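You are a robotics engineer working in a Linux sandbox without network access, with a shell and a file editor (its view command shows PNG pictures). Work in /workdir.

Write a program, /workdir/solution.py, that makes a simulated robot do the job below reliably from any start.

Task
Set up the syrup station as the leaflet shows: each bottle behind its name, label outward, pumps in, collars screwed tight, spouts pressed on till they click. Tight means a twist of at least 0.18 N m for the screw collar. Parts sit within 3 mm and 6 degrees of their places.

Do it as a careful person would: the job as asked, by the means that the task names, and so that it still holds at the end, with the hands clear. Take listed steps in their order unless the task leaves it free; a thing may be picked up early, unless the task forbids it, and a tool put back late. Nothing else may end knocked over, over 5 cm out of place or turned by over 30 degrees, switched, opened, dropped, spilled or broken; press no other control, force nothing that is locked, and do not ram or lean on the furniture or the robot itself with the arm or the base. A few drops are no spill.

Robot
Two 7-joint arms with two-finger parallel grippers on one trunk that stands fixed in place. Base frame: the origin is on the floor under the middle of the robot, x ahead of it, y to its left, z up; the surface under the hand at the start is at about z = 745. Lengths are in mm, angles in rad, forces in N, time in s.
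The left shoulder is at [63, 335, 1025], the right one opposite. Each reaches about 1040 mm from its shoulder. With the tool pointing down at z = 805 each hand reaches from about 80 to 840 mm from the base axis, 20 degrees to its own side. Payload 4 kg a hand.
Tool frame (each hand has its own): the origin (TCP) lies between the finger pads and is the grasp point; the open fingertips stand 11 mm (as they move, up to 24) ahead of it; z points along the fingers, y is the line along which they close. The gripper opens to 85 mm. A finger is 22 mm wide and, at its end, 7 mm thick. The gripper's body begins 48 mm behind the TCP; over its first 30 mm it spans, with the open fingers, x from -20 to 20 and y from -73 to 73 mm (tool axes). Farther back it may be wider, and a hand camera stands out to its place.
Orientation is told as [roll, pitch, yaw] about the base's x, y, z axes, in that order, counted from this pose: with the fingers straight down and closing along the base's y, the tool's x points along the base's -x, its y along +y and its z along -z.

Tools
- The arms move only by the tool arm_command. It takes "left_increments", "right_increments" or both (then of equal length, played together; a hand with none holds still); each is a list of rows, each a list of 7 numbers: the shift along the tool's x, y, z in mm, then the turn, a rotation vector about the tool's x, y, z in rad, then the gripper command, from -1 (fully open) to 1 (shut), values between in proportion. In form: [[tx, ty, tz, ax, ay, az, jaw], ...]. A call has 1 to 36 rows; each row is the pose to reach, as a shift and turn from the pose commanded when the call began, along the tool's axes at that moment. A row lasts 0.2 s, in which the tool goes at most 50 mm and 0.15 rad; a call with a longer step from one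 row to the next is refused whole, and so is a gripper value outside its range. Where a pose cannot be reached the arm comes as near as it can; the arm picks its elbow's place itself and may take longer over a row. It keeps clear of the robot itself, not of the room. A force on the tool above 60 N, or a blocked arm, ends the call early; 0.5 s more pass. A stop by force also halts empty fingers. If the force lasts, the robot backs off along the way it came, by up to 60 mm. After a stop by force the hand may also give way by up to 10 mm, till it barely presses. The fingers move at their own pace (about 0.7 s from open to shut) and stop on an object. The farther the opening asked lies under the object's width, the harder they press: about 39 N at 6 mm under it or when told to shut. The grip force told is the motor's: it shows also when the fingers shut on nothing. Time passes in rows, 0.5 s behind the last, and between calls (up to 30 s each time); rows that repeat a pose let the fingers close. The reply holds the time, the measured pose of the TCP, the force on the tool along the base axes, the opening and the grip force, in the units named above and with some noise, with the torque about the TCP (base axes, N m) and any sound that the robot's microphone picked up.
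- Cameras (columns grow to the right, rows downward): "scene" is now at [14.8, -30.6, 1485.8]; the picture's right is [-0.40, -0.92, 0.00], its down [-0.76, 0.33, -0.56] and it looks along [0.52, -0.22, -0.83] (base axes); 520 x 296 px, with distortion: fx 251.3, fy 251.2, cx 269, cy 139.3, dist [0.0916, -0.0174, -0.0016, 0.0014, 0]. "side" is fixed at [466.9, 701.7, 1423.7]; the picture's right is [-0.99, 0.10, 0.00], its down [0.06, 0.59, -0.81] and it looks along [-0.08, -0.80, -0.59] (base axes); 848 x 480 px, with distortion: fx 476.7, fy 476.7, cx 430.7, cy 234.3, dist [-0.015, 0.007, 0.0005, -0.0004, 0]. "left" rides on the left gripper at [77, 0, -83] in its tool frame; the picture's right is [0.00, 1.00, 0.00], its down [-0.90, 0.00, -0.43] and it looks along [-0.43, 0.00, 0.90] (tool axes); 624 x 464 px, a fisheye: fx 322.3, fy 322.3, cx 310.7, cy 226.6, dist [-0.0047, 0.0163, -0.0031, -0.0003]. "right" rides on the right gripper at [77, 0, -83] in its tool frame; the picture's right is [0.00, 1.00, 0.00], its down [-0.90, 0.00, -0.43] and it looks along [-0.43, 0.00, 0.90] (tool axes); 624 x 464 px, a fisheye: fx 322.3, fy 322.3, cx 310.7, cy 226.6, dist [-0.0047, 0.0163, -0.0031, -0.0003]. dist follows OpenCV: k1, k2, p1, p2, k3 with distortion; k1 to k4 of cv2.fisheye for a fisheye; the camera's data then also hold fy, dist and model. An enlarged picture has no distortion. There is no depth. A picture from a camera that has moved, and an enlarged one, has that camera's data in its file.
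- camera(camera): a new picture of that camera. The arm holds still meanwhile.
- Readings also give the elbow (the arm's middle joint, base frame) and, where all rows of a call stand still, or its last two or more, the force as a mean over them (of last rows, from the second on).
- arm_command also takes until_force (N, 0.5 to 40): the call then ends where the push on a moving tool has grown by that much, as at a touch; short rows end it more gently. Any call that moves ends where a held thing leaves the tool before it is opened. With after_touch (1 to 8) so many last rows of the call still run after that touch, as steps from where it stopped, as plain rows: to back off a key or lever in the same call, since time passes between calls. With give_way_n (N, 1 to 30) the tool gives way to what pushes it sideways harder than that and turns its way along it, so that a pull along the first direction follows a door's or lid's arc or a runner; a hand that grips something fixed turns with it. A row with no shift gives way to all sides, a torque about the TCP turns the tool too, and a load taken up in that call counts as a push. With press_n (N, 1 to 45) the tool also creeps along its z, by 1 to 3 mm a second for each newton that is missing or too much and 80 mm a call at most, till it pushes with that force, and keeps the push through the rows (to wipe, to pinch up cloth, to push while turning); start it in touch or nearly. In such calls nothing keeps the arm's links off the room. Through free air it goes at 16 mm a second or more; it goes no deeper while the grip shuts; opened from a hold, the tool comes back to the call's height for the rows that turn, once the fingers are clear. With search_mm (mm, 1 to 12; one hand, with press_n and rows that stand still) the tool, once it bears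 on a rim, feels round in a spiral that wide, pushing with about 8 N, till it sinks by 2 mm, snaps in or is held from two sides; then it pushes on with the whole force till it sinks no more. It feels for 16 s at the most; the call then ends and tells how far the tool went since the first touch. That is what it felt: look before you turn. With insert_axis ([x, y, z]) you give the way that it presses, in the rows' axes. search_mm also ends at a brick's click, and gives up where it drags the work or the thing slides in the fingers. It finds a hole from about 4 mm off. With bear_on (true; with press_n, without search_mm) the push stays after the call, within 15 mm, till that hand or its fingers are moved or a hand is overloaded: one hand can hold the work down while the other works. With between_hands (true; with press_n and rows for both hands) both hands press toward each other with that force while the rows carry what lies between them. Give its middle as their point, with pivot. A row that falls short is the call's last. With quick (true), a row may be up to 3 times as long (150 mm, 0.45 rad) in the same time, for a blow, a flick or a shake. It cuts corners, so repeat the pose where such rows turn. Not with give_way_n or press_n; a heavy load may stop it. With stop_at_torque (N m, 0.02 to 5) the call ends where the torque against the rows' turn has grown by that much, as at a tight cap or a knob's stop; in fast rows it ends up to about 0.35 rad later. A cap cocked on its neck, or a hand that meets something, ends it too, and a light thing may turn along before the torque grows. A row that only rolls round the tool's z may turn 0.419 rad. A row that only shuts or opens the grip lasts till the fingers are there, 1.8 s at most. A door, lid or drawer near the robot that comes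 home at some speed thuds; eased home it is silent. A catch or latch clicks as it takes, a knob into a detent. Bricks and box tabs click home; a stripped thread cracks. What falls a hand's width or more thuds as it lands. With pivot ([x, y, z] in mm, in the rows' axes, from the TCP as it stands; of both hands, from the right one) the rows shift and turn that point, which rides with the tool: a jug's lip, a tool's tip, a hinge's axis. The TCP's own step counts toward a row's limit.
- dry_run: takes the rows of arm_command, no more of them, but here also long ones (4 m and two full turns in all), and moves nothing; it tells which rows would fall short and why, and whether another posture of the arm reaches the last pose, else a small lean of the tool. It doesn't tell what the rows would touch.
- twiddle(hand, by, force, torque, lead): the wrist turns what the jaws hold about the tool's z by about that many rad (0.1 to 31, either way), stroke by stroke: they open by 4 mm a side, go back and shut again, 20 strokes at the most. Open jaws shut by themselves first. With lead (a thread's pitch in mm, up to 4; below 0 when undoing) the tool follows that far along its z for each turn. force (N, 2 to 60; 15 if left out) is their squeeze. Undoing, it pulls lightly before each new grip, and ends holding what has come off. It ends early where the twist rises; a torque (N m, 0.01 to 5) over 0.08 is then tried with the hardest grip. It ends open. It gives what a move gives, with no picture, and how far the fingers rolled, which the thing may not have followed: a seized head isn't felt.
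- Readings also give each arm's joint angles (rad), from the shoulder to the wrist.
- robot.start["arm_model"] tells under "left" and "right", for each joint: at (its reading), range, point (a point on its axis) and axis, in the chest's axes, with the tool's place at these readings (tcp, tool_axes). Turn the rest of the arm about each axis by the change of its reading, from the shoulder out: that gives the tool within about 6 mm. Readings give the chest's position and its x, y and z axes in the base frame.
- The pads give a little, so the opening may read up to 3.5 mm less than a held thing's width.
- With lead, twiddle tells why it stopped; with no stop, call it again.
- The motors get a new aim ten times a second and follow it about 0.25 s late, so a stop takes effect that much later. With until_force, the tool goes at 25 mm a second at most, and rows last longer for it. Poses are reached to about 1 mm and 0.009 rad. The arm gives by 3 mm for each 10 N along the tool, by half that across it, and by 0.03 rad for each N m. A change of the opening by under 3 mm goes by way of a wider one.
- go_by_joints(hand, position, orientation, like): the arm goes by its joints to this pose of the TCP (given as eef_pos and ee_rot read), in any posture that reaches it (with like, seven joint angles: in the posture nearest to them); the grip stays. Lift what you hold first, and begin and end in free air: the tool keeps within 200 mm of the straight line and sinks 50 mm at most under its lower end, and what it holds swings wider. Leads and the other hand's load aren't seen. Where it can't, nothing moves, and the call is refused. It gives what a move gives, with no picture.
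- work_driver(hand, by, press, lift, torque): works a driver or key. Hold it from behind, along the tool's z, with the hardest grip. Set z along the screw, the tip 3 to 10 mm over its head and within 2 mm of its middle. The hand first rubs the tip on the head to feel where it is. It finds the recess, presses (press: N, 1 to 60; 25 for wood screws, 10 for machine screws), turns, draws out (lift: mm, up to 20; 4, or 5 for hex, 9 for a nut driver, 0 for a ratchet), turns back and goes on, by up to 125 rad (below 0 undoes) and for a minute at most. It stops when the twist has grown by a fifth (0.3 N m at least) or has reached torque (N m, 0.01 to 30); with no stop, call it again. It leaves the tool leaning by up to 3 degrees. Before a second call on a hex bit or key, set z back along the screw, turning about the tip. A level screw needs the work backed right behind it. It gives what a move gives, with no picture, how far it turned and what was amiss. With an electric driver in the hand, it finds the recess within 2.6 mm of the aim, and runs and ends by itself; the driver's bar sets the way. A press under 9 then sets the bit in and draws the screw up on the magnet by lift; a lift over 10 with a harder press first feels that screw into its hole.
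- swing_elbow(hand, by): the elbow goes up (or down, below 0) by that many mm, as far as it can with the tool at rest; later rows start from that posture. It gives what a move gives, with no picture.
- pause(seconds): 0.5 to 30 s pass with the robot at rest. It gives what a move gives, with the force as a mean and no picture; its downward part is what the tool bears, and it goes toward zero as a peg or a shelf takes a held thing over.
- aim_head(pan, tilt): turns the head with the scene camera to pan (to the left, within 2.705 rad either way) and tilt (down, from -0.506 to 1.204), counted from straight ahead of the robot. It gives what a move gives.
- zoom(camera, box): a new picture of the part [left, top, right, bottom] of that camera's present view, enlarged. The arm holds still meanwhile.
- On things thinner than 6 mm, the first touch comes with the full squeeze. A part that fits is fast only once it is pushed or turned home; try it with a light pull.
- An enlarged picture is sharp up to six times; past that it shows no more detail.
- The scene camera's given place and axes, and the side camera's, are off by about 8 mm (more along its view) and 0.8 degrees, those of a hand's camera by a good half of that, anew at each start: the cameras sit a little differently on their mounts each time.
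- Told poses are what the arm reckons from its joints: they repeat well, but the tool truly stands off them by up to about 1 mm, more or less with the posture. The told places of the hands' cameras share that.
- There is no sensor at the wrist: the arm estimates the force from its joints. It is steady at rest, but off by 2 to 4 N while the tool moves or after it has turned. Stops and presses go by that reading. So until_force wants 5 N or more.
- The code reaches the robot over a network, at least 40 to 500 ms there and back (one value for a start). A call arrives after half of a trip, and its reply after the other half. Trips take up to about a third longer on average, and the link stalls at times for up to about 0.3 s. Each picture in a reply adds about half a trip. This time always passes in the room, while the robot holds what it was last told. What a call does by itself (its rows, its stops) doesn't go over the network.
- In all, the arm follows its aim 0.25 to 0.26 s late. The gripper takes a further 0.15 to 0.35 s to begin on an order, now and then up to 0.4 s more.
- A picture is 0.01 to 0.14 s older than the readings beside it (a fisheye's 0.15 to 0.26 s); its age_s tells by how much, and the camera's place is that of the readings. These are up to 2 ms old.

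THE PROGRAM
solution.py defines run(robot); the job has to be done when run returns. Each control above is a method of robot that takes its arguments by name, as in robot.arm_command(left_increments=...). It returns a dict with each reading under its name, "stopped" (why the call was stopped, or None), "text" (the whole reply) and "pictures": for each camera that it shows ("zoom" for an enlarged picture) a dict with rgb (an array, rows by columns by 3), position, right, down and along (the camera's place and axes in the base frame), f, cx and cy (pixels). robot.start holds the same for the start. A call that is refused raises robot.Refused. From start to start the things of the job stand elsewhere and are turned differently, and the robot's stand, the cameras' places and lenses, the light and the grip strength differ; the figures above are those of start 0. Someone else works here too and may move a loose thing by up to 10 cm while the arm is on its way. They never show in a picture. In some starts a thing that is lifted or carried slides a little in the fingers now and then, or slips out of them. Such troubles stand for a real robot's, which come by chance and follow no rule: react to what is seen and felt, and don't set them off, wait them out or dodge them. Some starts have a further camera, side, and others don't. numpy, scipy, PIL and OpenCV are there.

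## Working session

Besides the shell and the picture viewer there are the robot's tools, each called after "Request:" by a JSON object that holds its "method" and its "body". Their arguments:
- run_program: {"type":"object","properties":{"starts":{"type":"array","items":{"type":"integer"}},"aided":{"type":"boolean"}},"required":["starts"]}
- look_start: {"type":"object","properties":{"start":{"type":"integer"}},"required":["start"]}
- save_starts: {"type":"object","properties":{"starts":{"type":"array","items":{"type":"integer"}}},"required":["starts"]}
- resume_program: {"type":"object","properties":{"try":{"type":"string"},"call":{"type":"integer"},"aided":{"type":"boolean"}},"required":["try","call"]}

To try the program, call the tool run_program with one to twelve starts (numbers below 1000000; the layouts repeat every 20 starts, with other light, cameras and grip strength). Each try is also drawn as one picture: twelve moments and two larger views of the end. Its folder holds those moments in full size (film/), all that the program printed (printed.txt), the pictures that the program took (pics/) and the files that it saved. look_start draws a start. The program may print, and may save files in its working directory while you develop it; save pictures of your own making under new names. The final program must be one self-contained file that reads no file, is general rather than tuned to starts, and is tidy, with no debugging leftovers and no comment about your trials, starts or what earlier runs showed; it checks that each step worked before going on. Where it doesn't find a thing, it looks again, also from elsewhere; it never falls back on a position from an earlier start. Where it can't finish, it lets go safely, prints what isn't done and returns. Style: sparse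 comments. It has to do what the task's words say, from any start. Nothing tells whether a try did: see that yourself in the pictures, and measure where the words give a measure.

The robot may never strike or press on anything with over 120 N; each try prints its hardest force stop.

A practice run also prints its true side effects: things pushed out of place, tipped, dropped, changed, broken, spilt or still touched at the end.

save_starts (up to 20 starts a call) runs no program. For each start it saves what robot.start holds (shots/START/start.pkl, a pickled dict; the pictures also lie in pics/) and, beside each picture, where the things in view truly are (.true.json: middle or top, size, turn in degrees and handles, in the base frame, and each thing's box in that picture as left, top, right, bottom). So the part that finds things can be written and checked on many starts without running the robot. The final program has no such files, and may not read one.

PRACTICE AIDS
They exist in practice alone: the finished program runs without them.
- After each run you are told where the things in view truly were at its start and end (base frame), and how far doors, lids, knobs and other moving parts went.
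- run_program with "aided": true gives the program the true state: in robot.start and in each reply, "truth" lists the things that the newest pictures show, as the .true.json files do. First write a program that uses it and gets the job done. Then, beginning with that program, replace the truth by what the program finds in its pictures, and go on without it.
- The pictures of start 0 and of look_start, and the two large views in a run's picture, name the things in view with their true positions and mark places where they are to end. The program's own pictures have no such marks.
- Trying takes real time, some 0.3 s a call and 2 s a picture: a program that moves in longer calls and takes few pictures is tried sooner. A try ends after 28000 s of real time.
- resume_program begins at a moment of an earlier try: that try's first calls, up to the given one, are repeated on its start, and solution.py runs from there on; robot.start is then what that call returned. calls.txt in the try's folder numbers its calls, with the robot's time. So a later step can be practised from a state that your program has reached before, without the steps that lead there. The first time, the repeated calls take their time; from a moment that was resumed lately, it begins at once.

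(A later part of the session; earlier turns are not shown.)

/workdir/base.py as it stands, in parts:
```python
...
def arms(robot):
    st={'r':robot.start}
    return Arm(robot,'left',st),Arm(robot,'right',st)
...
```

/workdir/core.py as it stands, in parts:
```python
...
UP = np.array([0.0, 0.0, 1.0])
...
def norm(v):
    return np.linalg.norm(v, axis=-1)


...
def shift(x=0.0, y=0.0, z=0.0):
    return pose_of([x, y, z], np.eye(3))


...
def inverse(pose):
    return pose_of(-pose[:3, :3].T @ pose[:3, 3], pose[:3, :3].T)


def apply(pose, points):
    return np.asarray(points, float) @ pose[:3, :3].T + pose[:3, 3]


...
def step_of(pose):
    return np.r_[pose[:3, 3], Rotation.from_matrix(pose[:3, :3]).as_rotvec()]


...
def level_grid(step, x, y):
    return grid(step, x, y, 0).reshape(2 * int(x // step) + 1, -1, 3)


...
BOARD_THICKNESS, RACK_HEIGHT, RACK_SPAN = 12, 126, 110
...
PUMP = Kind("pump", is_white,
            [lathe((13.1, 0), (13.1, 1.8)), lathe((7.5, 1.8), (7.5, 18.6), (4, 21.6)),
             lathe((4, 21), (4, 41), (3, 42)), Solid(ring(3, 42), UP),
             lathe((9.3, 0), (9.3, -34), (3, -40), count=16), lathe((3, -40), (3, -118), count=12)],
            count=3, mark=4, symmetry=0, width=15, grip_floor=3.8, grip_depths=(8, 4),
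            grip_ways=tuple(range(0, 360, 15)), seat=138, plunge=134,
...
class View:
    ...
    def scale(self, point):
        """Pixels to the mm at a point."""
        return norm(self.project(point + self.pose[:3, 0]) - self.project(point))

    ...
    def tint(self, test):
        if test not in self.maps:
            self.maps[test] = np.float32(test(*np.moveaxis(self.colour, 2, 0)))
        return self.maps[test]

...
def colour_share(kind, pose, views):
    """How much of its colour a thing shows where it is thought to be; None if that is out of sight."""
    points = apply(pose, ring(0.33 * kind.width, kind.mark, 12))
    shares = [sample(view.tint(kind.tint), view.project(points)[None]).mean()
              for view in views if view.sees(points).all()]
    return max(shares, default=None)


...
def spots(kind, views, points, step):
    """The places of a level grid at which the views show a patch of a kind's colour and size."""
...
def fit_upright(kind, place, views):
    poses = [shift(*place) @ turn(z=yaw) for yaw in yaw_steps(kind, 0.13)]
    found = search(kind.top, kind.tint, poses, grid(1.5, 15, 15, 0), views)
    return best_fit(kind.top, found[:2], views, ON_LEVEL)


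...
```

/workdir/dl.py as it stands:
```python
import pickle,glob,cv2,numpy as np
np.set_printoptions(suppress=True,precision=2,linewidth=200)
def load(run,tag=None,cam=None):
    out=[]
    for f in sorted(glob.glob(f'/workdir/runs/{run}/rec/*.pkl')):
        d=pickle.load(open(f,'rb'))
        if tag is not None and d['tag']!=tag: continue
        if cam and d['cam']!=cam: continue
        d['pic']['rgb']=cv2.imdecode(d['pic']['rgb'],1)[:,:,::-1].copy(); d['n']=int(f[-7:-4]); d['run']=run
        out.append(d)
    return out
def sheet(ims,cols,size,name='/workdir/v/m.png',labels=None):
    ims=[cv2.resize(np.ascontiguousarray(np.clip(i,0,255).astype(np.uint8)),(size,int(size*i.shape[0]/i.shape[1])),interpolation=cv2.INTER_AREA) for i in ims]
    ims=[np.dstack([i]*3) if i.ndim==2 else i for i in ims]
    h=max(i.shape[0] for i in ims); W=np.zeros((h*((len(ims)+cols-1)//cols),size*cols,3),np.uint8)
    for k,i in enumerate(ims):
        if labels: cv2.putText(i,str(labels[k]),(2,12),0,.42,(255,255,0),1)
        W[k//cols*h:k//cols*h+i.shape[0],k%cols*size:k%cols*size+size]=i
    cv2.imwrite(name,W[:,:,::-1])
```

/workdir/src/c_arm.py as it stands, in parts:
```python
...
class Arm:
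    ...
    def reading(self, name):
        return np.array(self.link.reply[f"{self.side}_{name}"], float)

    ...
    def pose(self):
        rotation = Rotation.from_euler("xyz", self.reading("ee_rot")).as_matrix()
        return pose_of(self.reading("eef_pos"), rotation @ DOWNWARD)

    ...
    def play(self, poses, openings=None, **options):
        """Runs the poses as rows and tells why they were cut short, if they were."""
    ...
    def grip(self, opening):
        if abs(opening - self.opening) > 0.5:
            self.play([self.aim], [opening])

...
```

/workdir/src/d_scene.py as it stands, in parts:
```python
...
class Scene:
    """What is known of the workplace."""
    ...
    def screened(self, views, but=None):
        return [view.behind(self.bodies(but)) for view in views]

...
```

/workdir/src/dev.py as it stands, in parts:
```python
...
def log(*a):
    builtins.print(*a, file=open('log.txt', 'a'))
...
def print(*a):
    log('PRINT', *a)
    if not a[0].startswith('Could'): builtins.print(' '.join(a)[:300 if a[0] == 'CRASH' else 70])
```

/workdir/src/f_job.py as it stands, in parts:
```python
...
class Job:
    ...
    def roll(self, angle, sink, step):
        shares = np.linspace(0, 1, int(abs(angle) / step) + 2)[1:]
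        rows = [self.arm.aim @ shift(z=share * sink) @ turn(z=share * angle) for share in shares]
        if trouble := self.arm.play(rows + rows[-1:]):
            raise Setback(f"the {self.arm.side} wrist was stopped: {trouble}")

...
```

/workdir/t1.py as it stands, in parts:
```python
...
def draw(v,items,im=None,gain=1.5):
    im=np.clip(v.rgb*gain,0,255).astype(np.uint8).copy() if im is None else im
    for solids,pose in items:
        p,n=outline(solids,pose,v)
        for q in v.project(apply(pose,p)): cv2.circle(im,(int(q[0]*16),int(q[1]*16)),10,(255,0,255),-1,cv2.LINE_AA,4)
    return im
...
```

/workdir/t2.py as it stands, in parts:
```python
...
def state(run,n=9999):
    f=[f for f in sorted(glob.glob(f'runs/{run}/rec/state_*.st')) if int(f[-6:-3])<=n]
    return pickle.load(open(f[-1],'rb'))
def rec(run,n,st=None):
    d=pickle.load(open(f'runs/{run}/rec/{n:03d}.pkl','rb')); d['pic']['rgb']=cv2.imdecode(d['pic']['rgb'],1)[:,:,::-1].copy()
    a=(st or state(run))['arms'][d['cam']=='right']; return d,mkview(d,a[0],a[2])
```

```bash
cd /workdir && cat t1.py; cat > t22.py <<'EOF'
from t2 import *
run='024_start111'; st=state(run,40); sc=Scene(*st['scene'])
V=[rec(run,n,st)[1] for n in (28,31,34)]
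pts=apply(sc.board, level_grid(3, *sc.half + 6) + (RACK_HEIGHT + PUMP.mark) * UP)
for k in (1,2,3):
    views=sc.screened(V[:k]); S=spots(PUMP,views,pts,3); print(k,S[:9,:2].round().tolist())
    for y in (-320,-375,-430):
        place=np.array([625,y,887.]); near=[v for v in views if v.scale(place)>.65]
        s,p=fit_upright(PUMP,place-4*UP,near); print('   ',y,len(near),'%.2f'%s,p[:3,3],colour_share(PUMP,p,near))
sheet([draw(v,[(PUMP.top,shift(625,y,883)) for y in(-320,-375)]) for v in V]+[np.dstack([v.tint(is_white)*255]*3) for v in V],3,560)
EOF
python t22.py
```

```text
from dl import *
import time,sys
from core import *
def tool(d):
    s=d['state']; c=d['cam']
    return pose_of(s[c+'_eef_pos'],Rotation.from_euler('xyz',s[c+'_ee_rot']).as_matrix()@DOWNWARD)
def mkview(d,fix=np.eye(4),white=np.ones(3)):
    return View(d['pic'],fix,[(tool(d),hand_solids(d['state'][d['cam']+'_finger_gap']+4))] if d['cam'] in('left','right') else [],white)
def draw(v,items,im=None,gain=1.5):
    im=np.clip(v.rgb*gain,0,255).astype(np.uint8).copy() if im is None else im
    for solids,pose in items:
        p,n=outline(solids,pose,v)
        for q in v.project(apply(pose,p)): cv2.circle(im,(int(q[0]*16),int(q[1]*16)),10,(255,0,255),-1,cv2.LINE_AA,4)
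    return im
RUNS=['009_start%d'%s for s in (1,5,8,9,15,16,17,19)]
if __name__=='__main__':
    FIX={}
    for r in RUNS:
        for cam in ('left','right'):
            D=load(r,'cal',cam); V=[mkview(d) for d in D]
            c=[t for t in D[0]['truth'] if 'caddy' in t['name']][0]['centre']
            true=shift(c[0],c[1],757)@turn(z=PI); t=time.time()
            g=true@shift(9,-8,0)@turn(z=.02); S=[(matches(CADDY_TOP[:1],spot_caddy(v,g),v,1.0),v) for v in V]; cad,fix=calibrate(S,g,inverse(tool(D[0]))@V[0].told,.2)
            res=[np.std(misses(matches(CADDY_TOP[:1],cad,v,1),cad,v)) for v in V]
            pts=np.array([[x,y,36] for x in(-33,0,33) for y in(-113,-40,40,113)])
            w=np.array([np.median(sample(v.rgb,v.project(apply(cad,pts))[None])[0],0) for v in V]); w/=w.mean(1,keepdims=True)
            print(r,cam[0],step_of(inverse(true)@cad)[[0,1,2,5]]*[1,1,1,57],step_of(fix)*[1,1,1,57,57,57],np.array(res),np.array([support(CADDY_TOP[:1],cad,[v]) for v in V]),w.mean(0),round(time.time()-t,1))
            FIX[r,cam]=(fix,w.mean(0),cad)
    pickle.dump(FIX,open('fix.pkl','wb'))
1 [[451.0, -153.0], [621.0, -374.0], [565.0, -136.0], [650.0, -279.0], [450.0, -369.0], [451.0, -285.0], [589.0, -281.0], [446.0, -420.0], [556.0, -280.0]]
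    -320 1 0.78 [ 624.4  -320.43  883.  ] 0.634802
    -375 1 0.80 [ 623.93 -375.87  883.  ] 0.86556834
    -430 1 0.67 [ 623.49 -431.05  883.  ] None
2 [[565.0, -136.0], [623.0, -428.0], [621.0, -374.0], [618.0, -170.0], [562.0, -280.0], [446.0, -438.0], [619.0, -320.0], [546.0, -181.0], [476.0, -447.0]]
    -320 2 0.69 [ 624.51 -320.27  883.  ] 0.7638035
    -375 2 0.58 [ 624.06 -375.71  883.  ] 0.87316746
    -430 2 0.55 [ 624.71 -430.56  883.  ] None
3 [[623.0, -428.0], [565.0, -136.0], [621.0, -374.0], [618.0, -170.0], [619.0, -320.0], [555.0, -184.0], [567.0, -178.0], [449.0, -438.0], [652.0, -294.0]]
    -320 3 0.56 [ 624.37 -320.51  883.  ] 1.0
    -375 3 0.62 [ 624.08 -375.85  883.  ] 1.0
    -430 3 0.52 [ 623.75 -430.96  883.  ] 1.0
```

```bash
cd /workdir && grep -n "def sheet" -A12 dl.py
```

```text
12:def sheet(ims,cols,size,name='/workdir/v/m.png',labels=None):
13-    ims=[cv2.resize(np.ascontiguousarray(np.clip(i,0,255).astype(np.uint8)),(size,int(size*i.shape[0]/i.shape[1])),interpolation=cv2.INTER_AREA) for i in ims]
14-    ims=[np.dstack([i]*3) if i.ndim==2 else i for i in ims]
15-    h=max(i.shape[0] for i in ims); W=np.zeros((h*((len(ims)+cols-1)//cols),size*cols,3),np.uint8)
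16-    for k,i in enumerate(ims):
17-        if labels: cv2.putText(i,str(labels[k]),(2,12),0,.42,(255,255,0),1)
18-        W[k//cols*h:k//cols*h+i.shape[0],k%cols*size:k%cols*size+size]=i
19-    cv2.imwrite(name,W[:,:,::-1])
```

View /workdir/v/m.png

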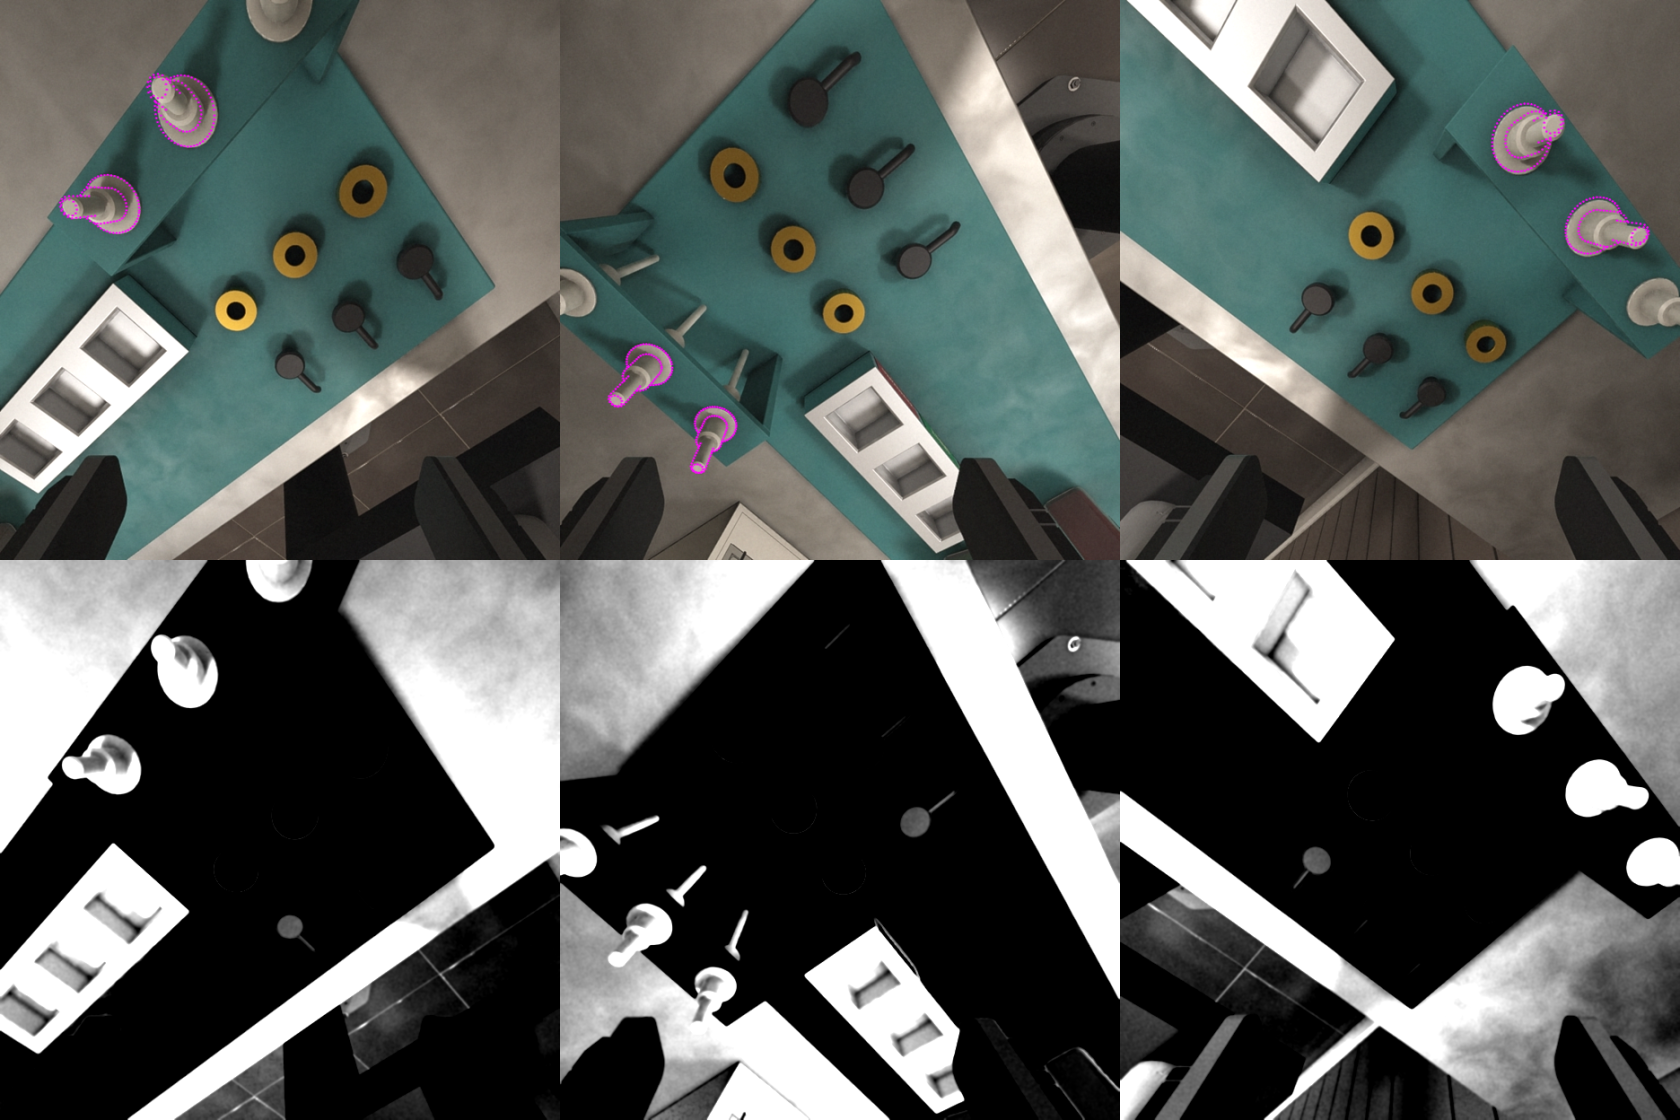

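```bash
cd /workdir && ./cl 024_start101 274 322 | sed -E 's/ p \[\S+ \S+ (\S+)\]/ z\1/; s/ q7.*//' ; ./cl 024_start117 270 308 | sed -E 's/ p \[\S+ \S+ (\S+)\]/ z\1/; s/ q7.*//'; grep -l "stop_at_torque\|twiddle" runs/*/calls.log runs/*/calls.txt 2>/dev/null | tr '\n' ' '
```

```text
274 r t 524.6  z972.7 y-1.683 F [1.6 0.0 0.0] Tz 0.19 gap 48.0 0.1
276 r t 528.9 {U12} z912.0 y-1.684 F [-0.9 -1.9 1.3] Tz -0.07 gap 48.0 0.0
277 r t 530.7  z912.2 y-1.683 F [-0.5 -1.8 0.9] Tz -0.09 gap 35.2 41.5
278 r t 532.1  z912.1 y-1.683 F [-0.6 -1.6 1.1] Tz -0.07 gap 35.2 18.0
279 r t 536.6  z910.5 y0.846 F [1.3 -1.4 0.3] Tz -0.03 gap 35.2 17.8
280 r t 537.9  z910.5 y0.848 F [1.3 -1.1 -0.1] Tz -0.05 gap 48.8 0.0
281 r t 542.2  z910.4 y-1.688 F [-1.1 0.5 -0.1] Tz -0.25 gap 48.8 0.0
282 r t 543.7  z910.9 y-1.686 F [-0.9 0.5 -0.6] Tz -0.28 gap 36.0 42.2
283 r t 545.1  z910.9 y-1.686 F [-0.5 0.5 -0.5] Tz -0.3 gap 36.0 18.4
284 r t 549.7  z908.9 y0.843 F [1.4 -2.1 0.6] Tz -0.13 gap 36.0 18.4
285 r t 551.3  z909.0 y0.843 F [1.0 -0.9 0.6] Tz -0.16 gap 48.4 0.2
286 r t 555.5  z908.6 y-1.688 F [0.5 0.4 0.0] Tz -0.13 gap 48.4 0.0
287 r t 557.0  z908.6 y-1.686 F [0.4 -0.2 -0.1] Tz -0.19 gap 35.2 41.5
288 r t 558.5  z908.6 y-1.686 F [0.2 -0.3 0.3] Tz -0.18 gap 35.2 17.7
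289 r t 563.0  z906.8 y0.847 F [1.9 -1.5 0.7] Tz -0.23 gap 35.2 18.1
290 r t 564.3  z906.8 y0.847 F [1.7 -1.4 0.6] Tz -0.18 gap 47.5 0.1
291 r t 568.5  z906.4 y-1.684 F [-0.3 0.3 -0.6] Tz -0.16 gap 47.5 0.1
292 r t 570.3  z906.7 y-1.686 F [-0.3 0.6 -0.1] Tz -0.15 gap 36.0 40.9
293 r t 571.7  z906.7 y-1.686 F [-0.4 0.4 -0.1] Tz -0.16 gap 36.0 18.4
294 r t 577.0  z905.6 y0.848 F [1.0 -2.5 0.7] Tz -0.05 gap 35.2 15.9
295 r t 579.0  z906.5 y0.848 F [-0.1 -1.1 1.2] Tz -0.14 gap 48.0 0.1
296 r t 583.4  z906.2 y-1.684 F [-0.2 0.1 1.5] Tz -0.23 gap 47.5 0.0
297 r t 584.7  z906.2 y-1.686 F [0.6 -0.1 1.7] Tz -0.23 gap 36.0 41.6
298 r t 586.2  z906.1 y-1.686 F [0.4 -0.5 1.8] Tz -0.25 gap 36.0 18.4
299 r t 589.1  z905.7 y2.559 F [-1.0 2.1 -1.2] Tz -0.14 gap 36.0 18.1
300 r t 590.4  z905.7 y2.559 F [-0.6 -0.1 -0.6] Tz -0.13 gap 48.4 0.1
301 r t 593.2  z905.2 y-1.686 F [-0.7 -0.7 0.2] Tz -0.14 gap 48.4 0.1
302 r t 595.3  z906.3 y-1.688 F [-0.1 -1.4 0.0] Tz -0.2 gap 36.0 41.0
303 r t 596.7  z906.2 y-1.688 F [-0.3 -1.8 0.2] Tz -0.2 gap 36.0 18.3
304 r t 599.4  z905.4 y2.651 F [1.0 1.5 0.7] Tz -0.06 gap 36.0 17.8
305 r t 600.7  z905.5 y2.651 F [0.1 -0.8 1.2] Tz -0.26 gap 48.0 0.0
306 r t 603.5  z905.7 y-1.686 F [-0.6 -0.5 0.7] Tz -0.32 gap 48.0 0.1
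307 r t 605.5  z905.9 y-1.688 F [-0.3 -1.2 1.8] Tz -0.32 gap 36.0 41.8
308 r t 607.0  z905.8 y-1.688 F [0.4 -1.2 1.1] Tz -0.25 gap 36.0 18.4
309 r t 610.4  z905.7 y2.746 F [-1.0 0.5 -0.4] Tz -0.05 gap 35.5 16.6
310 r t 612.5  z905.2 y2.737 F [-1.1 -1.3 -1.0] Tz -0.14 gap 48.8 0.1
311 r t 615.2  z905.9 y-1.688 F [-0.4 -1.1 0.2] Tz -0.19 gap 48.8 0.0
312 r t 616.7  z906.0 y-1.69 F [0.2 -0.4 0.9] Tz -0.2 gap 36.0 41.8
313 r t 618.1  z906.0 y-1.69 F [-0.1 -0.2 0.4] Tz -0.23 gap 36.0 18.3
314 r t 621.0  z905.5 y2.831 F [-0.6 1.8 -1.6] Tz -0.19 gap 35.5 17.4
315 r t 622.8  z905.6 y2.831 F [-0.2 -0.5 -0.4] Tz -0.24 gap 48.0 0.1
316 r t 625.4  z905.9 y-1.686 F [-2.0 -0.8 -0.6] Tz -0.17 gap 48.0 0.0
317 r t 627.2  z906.3 y-1.688 F [-1.4 -1.4 -0.8] Tz -0.17 gap 36.0 40.9
318 r t 628.7  z906.3 y-1.688 F [-1.3 -1.3 -1.1] Tz -0.18 gap 36.0 18.2
319 r t 631.2  z905.7 y2.923 F [-1.4 -0.1 1.8] Tz -0.04 gap 36.0 18.3
320 r t 633.3  z905.8 y2.915 F [-1.4 -0.7 0.3] Tz -0.11 gap 48.4 0.0
321 r t 636.5  z906.5 y-1.687 F [-1.2 -0.5 0.4] Tz -0.26 gap 48.4 0.0
322 r t 638.4  z906.7 y-1.687 F [-0.7 -0.5 0.9] Tz -0.32 gap 36.0 41.0
270 go_by_joints r t 577.1 {hand: right position: [525.105699557216 24.331150543426627 987.6071412156069] orientation: [-0.0006007172884660017 0.00039892244542594213 -1.2775898166198045] lik
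271 r t 578.4  z972.3 y-1.278 F [-0.2 1.6 0.0] Tz -0.02 gap 47.9 0.0
273 r t 582.9 {U12} z911.7 y-1.278 F [-2.1 -1.3 1.1] Tz -0.03 gap 47.9 0.1
274 r t 584.9  z912.0 y-1.284 F [-2.9 -2.2 0.7] Tz -0.09 gap 36.0 28.6
275 r t 589.5  z910.4 y1.253 F [-4.3 -0.7 0.3] Tz 0.05 gap 36.0 28.8
276 r t 591.0  z910.4 y1.255 F [-1.8 -2.6 -0.1] Tz -0.1 gap 47.9 0.1
277 r t 595.2  z909.9 y-1.279 F [-2.3 -1.1 1.3] Tz -0.06 gap 47.9 0.0
278 r t 597.1  z909.9 y-1.281 F [-2.0 -1.3 1.7] Tz -0.03 gap 35.7 29.0
279 r t 601.8  z908.5 y1.25 F [-0.4 -0.9 0.7] Tz -0.34 gap 35.7 29.0
280 r t 603.2  z908.5 y1.25 F [-0.2 -1.1 0.5] Tz -0.33 gap 47.9 0.0
281 r t 607.6  z907.7 y-1.281 F [0.0 -1.8 -0.2] Tz -0.17 gap 47.9 0.0
282 r t 609.6  z908.2 y-1.283 F [-0.8 -1.8 0.0] Tz -0.14 gap 35.7 28.6
283 r t 614.4  z906.9 y1.251 F [-2.4 0.8 3.5] Tz -0.2 gap 35.7 29.1
284 r t 616.0  z906.0 y1.251 F [-2.7 -0.5 1.4] Tz -0.05 gap 47.9 0.0
285 r t 620.6  z906.4 y-1.281 F [-2.4 -1.0 0.5] Tz -0.15 gap 47.9 0.0
286 r t 622.5  z906.9 y-1.283 F [-1.7 -0.8 1.4] Tz -0.21 gap 36.0 29.0
287 r t 627.3  z905.9 y1.257 F [-4.1 -1.2 0.5] Tz 0.02 gap 35.7 29.0
288 r t 628.9  z905.9 y1.252 F [-2.6 -2.1 0.3] Tz -0.19 gap 47.6 0.1
289 r t 633.5  z905.5 y-1.279 F [-1.9 -2.8 -0.9] Tz -0.2 gap 47.6 0.0
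290 r t 635.5  z905.8 y-1.281 F [-1.8 -2.2 -0.7] Tz -0.2 gap 36.0 28.7
291 r t 638.5  z905.4 y2.974 F [-3.6 1.4 -1.3] Tz 0.29 gap 36.0 28.9
292 r t 640.2  z905.5 y2.965 F [-3.7 -1.7 -0.9] Tz 0.13 gap 47.9 0.0
293 r t 643.2  z905.3 y-1.281 F [-0.8 -1.8 1.1] Tz -0.19 gap 47.9 0.1
294 r t 645.1  z905.6 y-1.283 F [-0.3 -1.6 1.5] Tz -0.28 gap 36.0 29.2
295 r t 648.0  z905.6 y3.068 F [-3.4 1.6 -1.5] Tz 0.51 gap 35.7 28.5
296 r t 649.5  z905.9 y3.049 F [-2.0 -1.3 -1.0] Tz 0.0 gap 48.6 0.0
297 r t 652.4  z906.1 y-1.281 F [-1.0 -2.4 1.1] Tz 0.01 gap 48.6 0.1
298 r t 654.3  z906.2 y-1.281 F [-1.1 -2.5 1.0] Tz 0.07 gap 35.7 28.3
299 r t 657.1  z905.4 y-3.136 F [-3.3 1.3 -0.4] Tz 0.2 gap 35.7 28.1
300 r t 658.6  z905.8 y-3.141 F [-1.4 -1.2 -0.3] Tz 0.12 gap 48.6 0.1
301 r t 661.4  z905.3 y-1.278 F [-1.3 -2.2 0.2] Tz -0.22 gap 48.6 0.1
302 r t 663.0  z905.6 y-1.28 F [-1.4 -2.1 0.6] Tz -0.09 gap 35.7 29.1
303 r t 665.9  z905.2 y-3.044 F [-4.3 0.8 -0.9] Tz 0.24 gap 36.0 28.2
304 r t 667.3  z905.5 y-3.054 F [-1.8 -1.0 0.1] Tz 0.17 gap 47.9 0.1
305 r t 670.1  z906.0 y-1.279 F [-2.0 -2.5 -0.6] Tz -0.08 gap 47.9 0.1
306 r t 672.0  z906.3 y-1.281 F [-1.0 -2.3 2.1] Tz -0.16 gap 35.7 29.0
307 r t 674.7  z905.4 y-2.951 F [-2.7 2.3 1.5] Tz 0.52 gap 36.0 29.4
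308 r t 676.1  z905.3 y-2.962 F [-2.2 -0.6 0.7] Tz -0.14 gap 47.9 0.1
runs/011_start0/calls.log runs/011_start16/calls.log runs/012_start0/calls.log runs/012_start2/calls.log runs/012_start4/calls.log runs/012_start6/calls.log runs/005_start14/calls.txt runs/006_start14/calls.txt runs/006_start3/calls.txt runs/012_start0/calls.txt runs/012_start2/calls.txt runs/012_start4/calls.txt runs/012_start6/calls.txt 
```

```bash
cd /workdir && cat > src/x_tq.py <<'EOF'
def dev_run(tap):
    job = Job(tap); arm = job.arm = job.arms[1]; arm.aim = arm.pose; arm.opening = 48
    def yaw():
        r = tap.camera(camera='scene'); p = arm.pose[:3, 3]
        return [[t['yaw'] for t in r['truth'] if n in t['name'] and norm((t['centre'] - p)[:2]) < 20] for n in ('collar', 'bottle')]
    def tz(): return round(float(arm.reading('ft_torque')[2]), 2), float(arm.reading('ee_rot')[2])
    def still(n=3): arm.play([arm.aim] * n); return tz()
    log('still', [still()[0] for _ in range(8)], [still(15)[0] for _ in range(6)])
    for o in (0, 32, 31, 30.5, 30, 29.5, 29, 28, 26):
        arm.grip(48); arm.grip(o); log('grip', o, arm.gap, arm.reading('grip_force'))
    arm.grip(0); log(yaw())
    job.roll(1.15, 0.5, 0.22); log(yaw(), tz())
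    for k in range(22):
        job.roll(0.035, 0, 0.22); a = tz(); b = still(); y = yaw()
        log('step', k, a, b, y, 'lag %.3f' % step_of(inverse(arm.pose) @ arm.aim)[5], arm.gap)
    arm.grip(48); log('open', tz(), yaw())
    job.roll(-1.9, 0, 0.3)
    for k in range(8):
        arm.grip(0); z = tz(); job.roll(0.08 + 0.02 * k, 0, 0.05); a = tz(); arm.grip(48); log('short', k, z, a, tz(), yaw())
    job.roll(-1.2, 0, 0.3)
    for k in range(6):
        arm.grip(0); job.roll(2.4 - 0.09 * k, 0, 0.22); a = tz(); arm.grip(48); log('long', a, tz(), yaw()); job.roll(-2.4 + 0.09 * k, 0, 0.3)
    r = tap.twiddle(hand='right', by=3.0, force=60, torque=3.0, lead=3.0); log(r['text'][-600:], yaw())
EOF
./mk dev src/x_tq.py
```

```text
1644 core.py
```

Request:
{"method": "resume_program", "body": {"try": "024_start101", "call": 291, "aided": true}}

```text
start 101: the program ran to its end; ended at 806 s after 171 calls; force stops 0; side effects: none; picture: runs/025_start101/film.png
truly, at the start (base frame, mm): caramel syrup bottle middle [499.0, 156.0, 822.0], turned 124.0 degrees; syrup pump middle [625.0, -320.0, 845.0], turned -90.0 degrees; mint syrup bottle middle [598.0, 72.0, 822.0], turned 151.0 degrees; syrup pump middle [625.0, -375.0, 845.0], turned -90.0 degrees; raspberry syrup bottle middle [465.0, 65.0, 822.0], turned -85.0 degrees; syrup pump middle [625.0, -430.0, 845.0], turned -90.0 degrees; screw collar middle [530.0, -295.0, 766.0], turned -90.0 degrees; pump spout middle [445.0, -295.0, 768.0], turned -90.0 degrees; screw collar middle [530.0, -363.0, 766.0], turned -90.0 degrees; pump spout middle [455.0, -382.0, 768.0], turned 83.0 degrees; screw collar middle [530.0, -431.0, 766.0], turned -90.0 degrees; pump spout middle [435.0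, -443.0, 768.0], turned -128.0 degrees; teal parts board middle [535.0, -125.0, 814.0], turned -90.0 degrees; syrup caddy middle [575.0, -125.0, 775.0], turned -90.0 degrees
truly, at the end (base frame, mm): caramel syrup bottle middle [575.0, -46.0, 830.0], turned -91.0 degrees; syrup pump middle [575.0, -46.0, 857.0], turned -93.0 degrees; mint syrup bottle middle [576.0, -124.0, 830.0], turned -90.0 degrees; syrup pump middle [576.0, -125.0, 857.0], turned -107.0 degrees; raspberry syrup bottle middle [574.0, -205.0, 830.0], turned -92.0 degrees; syrup pump middle [574.0, -206.0, 857.0], turned -93.0 degrees; screw collar middle [575.0, -46.0, 897.0], turned -68.0 degrees; pump spout middle [445.0, -295.0, 768.0], turned -90.0 degrees; screw collar middle [576.0, -124.0, 897.0], turned 22.0 degrees; pump spout middle [455.0, -382.0, 768.0], turned 83.0 degrees; screw collar middle [574.0, -205.0, 891.0], turned -130.0 degrees; pump spout middle [435.0, -443.0, 768.0], turned -128.0 degrees; syrup caddy middle [575.0, -125.0, 775.0], turned -90.0 degrees; teal parts board middle [535.0, -125.0, 814.0], turned -90.0 degrees; syrup station leaflet middle [871.0, 47.0, 878.0], turned -96.0 degrees
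```

```bash
cd /workdir; cat runs/025_start101/log.txt | cut -c1-300; grep -c crack runs/025_start101/calls.log; tail -3 runs/025_start101/calls.log | cut -c1-600
```

```text
/workdir/runs/025_start101
still [-0.15, -0.17, -0.19, -0.16, -0.15, -0.15, -0.14, -0.15] [-0.16, -0.17, -0.14, -0.19, -0.14, -0.19]
grip 0 36.0 41.1
grip 32 36.0 14.4
grip 31 36.0 20.2
grip 30.5 36.0 20.7
grip 30 36.0 24.4
grip 29.5 36.0 24.9
grip 29 36.0 25.1
grip 28 36.0 32.8
grip 26 36.0 37.1
[[-31.0], [-91.0]]
[[-97.0], [-91.0]] (-0.15, -2.838)
step 0 (-0.26, -2.867) (-0.23, -2.867) [[-98.0], [-91.0]] lag 0.002 36.0
step 1 (-0.21, -2.906) (-0.23, -2.906) [[-100.0], [-91.0]] lag -0.002 36.0
step 2 (-0.28, -2.941) (-0.29, -2.941) [[-102.0], [-91.0]] lag -0.002 36.0
step 3 (-0.24, -2.972) (-0.24, -2.972) [[-104.0], [-91.0]] lag 0.002 36.0
step 4 (-0.16, -3.012) (-0.17, -3.012) [[-107.0], [-91.0]] lag -0.003 36.0
step 5 (-0.13, -3.042) (-0.13, -3.044) [[-108.0], [-91.0]] lag 0.000 36.0
step 6 (-0.12, -3.081) (-0.15, -3.081) [[-111.0], [-91.0]] lag -0.002 36.0
step 7 (-0.03, -3.114) (-0.05, -3.114) [[-112.0], [-91.0]] lag 0.000 36.0
step 8 (-0.04, 3.135) (-0.04, 3.135) [[-114.0], [-92.0]] lag 0.001 36.0
step 9 (-0.03, 3.103) (-0.09, 3.1) [[-116.0], [-92.0]] lag 0.001 36.0
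step 10 (0.04, 3.072) (-0.01, 3.068) [[-118.0], [-92.0]] lag 0.004 36.0
step 11 (0.17, 3.04) (0.0, 3.035) [[-120.0], [-92.0]] lag 0.006 36.0
step 12 (0.11, 3.002) (-0.03, 2.998) [[-121.0], [-92.0]] lag 0.004 36.0
step 13 (0.17, 2.967) (0.07, 2.963) [[-121.0], [-92.0]] lag 0.004 36.0
step 14 (0.11, 2.932) (0.04, 2.929) [[-121.0], [-92.0]] lag 0.005 36.0
step 15 (0.01, 2.897) (-0.07, 2.896) [[-121.0], [-92.0]] lag 0.007 35.5
step 16 (0.04, 2.855) (0.05, 2.855) [[-121.0], [-92.0]] lag 0.001 35.5
step 17 (0.21, 2.826) (0.07, 2.822) [[-122.0], [-92.0]] lag 0.003 35.5
step 18 (0.3, 2.791) (0.19, 2.786) [[-122.0], [-92.0]] lag 0.002 35.2
step 19 (0.45, 2.759) (0.13, 2.754) [[-123.0], [-92.0]] lag 0.005 35.2
step 20 (0.27, 2.731) (0.12, 2.725) [[-123.0], [-92.0]] lag 0.011 35.5
step 21 (0.35, 2.696) (0.14, 2.69) [[-124.0], [-92.0]] lag 0.011 35.5
open (-0.26, 2.676) [[-125.0], [-92.0]]
short 0 (-0.18, -1.709) (0.29, -1.772) (-0.16, -1.789) [[-125.0], [-92.0]]
short 1 (-0.13, -1.789) (0.17, -1.878) (-0.14, -1.887) [[-125.0], [-92.0]]
short 2 (-0.15, -1.887) (0.38, -1.995) (-0.15, -2.005) [[-125.0], [-92.0]]
short 3 (-0.14, -2.005) (0.33, -2.133) (-0.29, -2.148) [[-126.0], [-92.0]]
short 4 (-0.3, -2.148) (0.08, -2.298) (-0.24, -2.307) [[-126.0], [-92.0]]
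short 5 (-0.22, -2.307) (0.48, -2.468) (-0.3, -2.487) [[-127.0], [-92.0]]
short 6 (-0.28, -2.485) (0.15, -2.677) (-0.21, -2.688) [[-127.0], [-92.0]]
short 7 (-0.17, -2.686) (0.42, -2.888) (-0.28, -2.908) [[-127.0], [-92.0]]
long (0.39, 2.195) (-0.21, 2.176) [[-128.0], [-92.0]]
long (0.14, 2.276) (-0.1, 2.267) [[-128.0], [-92.0]]
long (0.2, 2.363) (-0.11, 2.354) [[-129.0], [-92.0]]
long (0.1, 2.456) (-0.21, 2.447) [[-129.0], [-92.0]]
long (0.31, 2.551) (-0.18, 2.532) [[-130.0], [-92.0]]
long (0.15, 2.639) (-0.22, 2.627) [[-130.0], [-92.0]]
_joint angles: [-0.325, -0.288, 0.002, 2.03, 0.002, 1.4, 1.868]
left_elbow: [-55.0, 297.0, 1427.9]
right_eef_pos: [573.8, -206.0, 905.2]
right_ee_rot: [-0.002, -0.004, 1.572]
right_ft_force: [0.8, -1.4, -0.5]
right_mean force: [0.5, -1.54, -0.61]
right_ft_torque: [0.36, 0.04, -0.15]
right_finger_gap: 52.8
right_grip_force: 0.1
right_joint angles: [0.169, 0.644, -0.108, 1.419, 0.072, 1.08, -1.859]
right_elbow: [309.1, -292.9, 1362.1]
chest position: [0.3, 0.1, 1024.7]
chest axes: [[1.0, 0.0, 0.0], [0.0, 1.0, 0.0], [0.0, 0.0, 1.0]]
head pan, tilt: [-0.002, 0.949]
fingers rolled: 3.002
strokes: 2 [[-130.0], [-92.0]]
END t 805.7 calls 171 cpu 3.162978648 MB 108
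0
169 arm_command r t 795.8  p [574.7, -205.5, 906.6] r [-0.002, 0.005, -1.709] F [-0.3, -1.2, 1.4] Tz -0.11 gap 48.4 0.0 el [405.0, -471.1, 1220.8] q7 0.445 
170 twiddle r t 805.7 {'hand': 'right', 'by': 3.0, 'force': 60, 'torque': 3.0, 'lead': 3.0} p [573.8, -206.0, 905.2] r [-0.002, -0.004, 1.572] F [0.8, -1.4, -0.5] Tz -0.15 gap 52.8 0.1 el [309.1, -292.9, 1362.1] q7 -1.859 ['fingers rolled: 3.002', 'strokes: 2']
171 camera r t 805.7 {'camera': 'scene'} 
```

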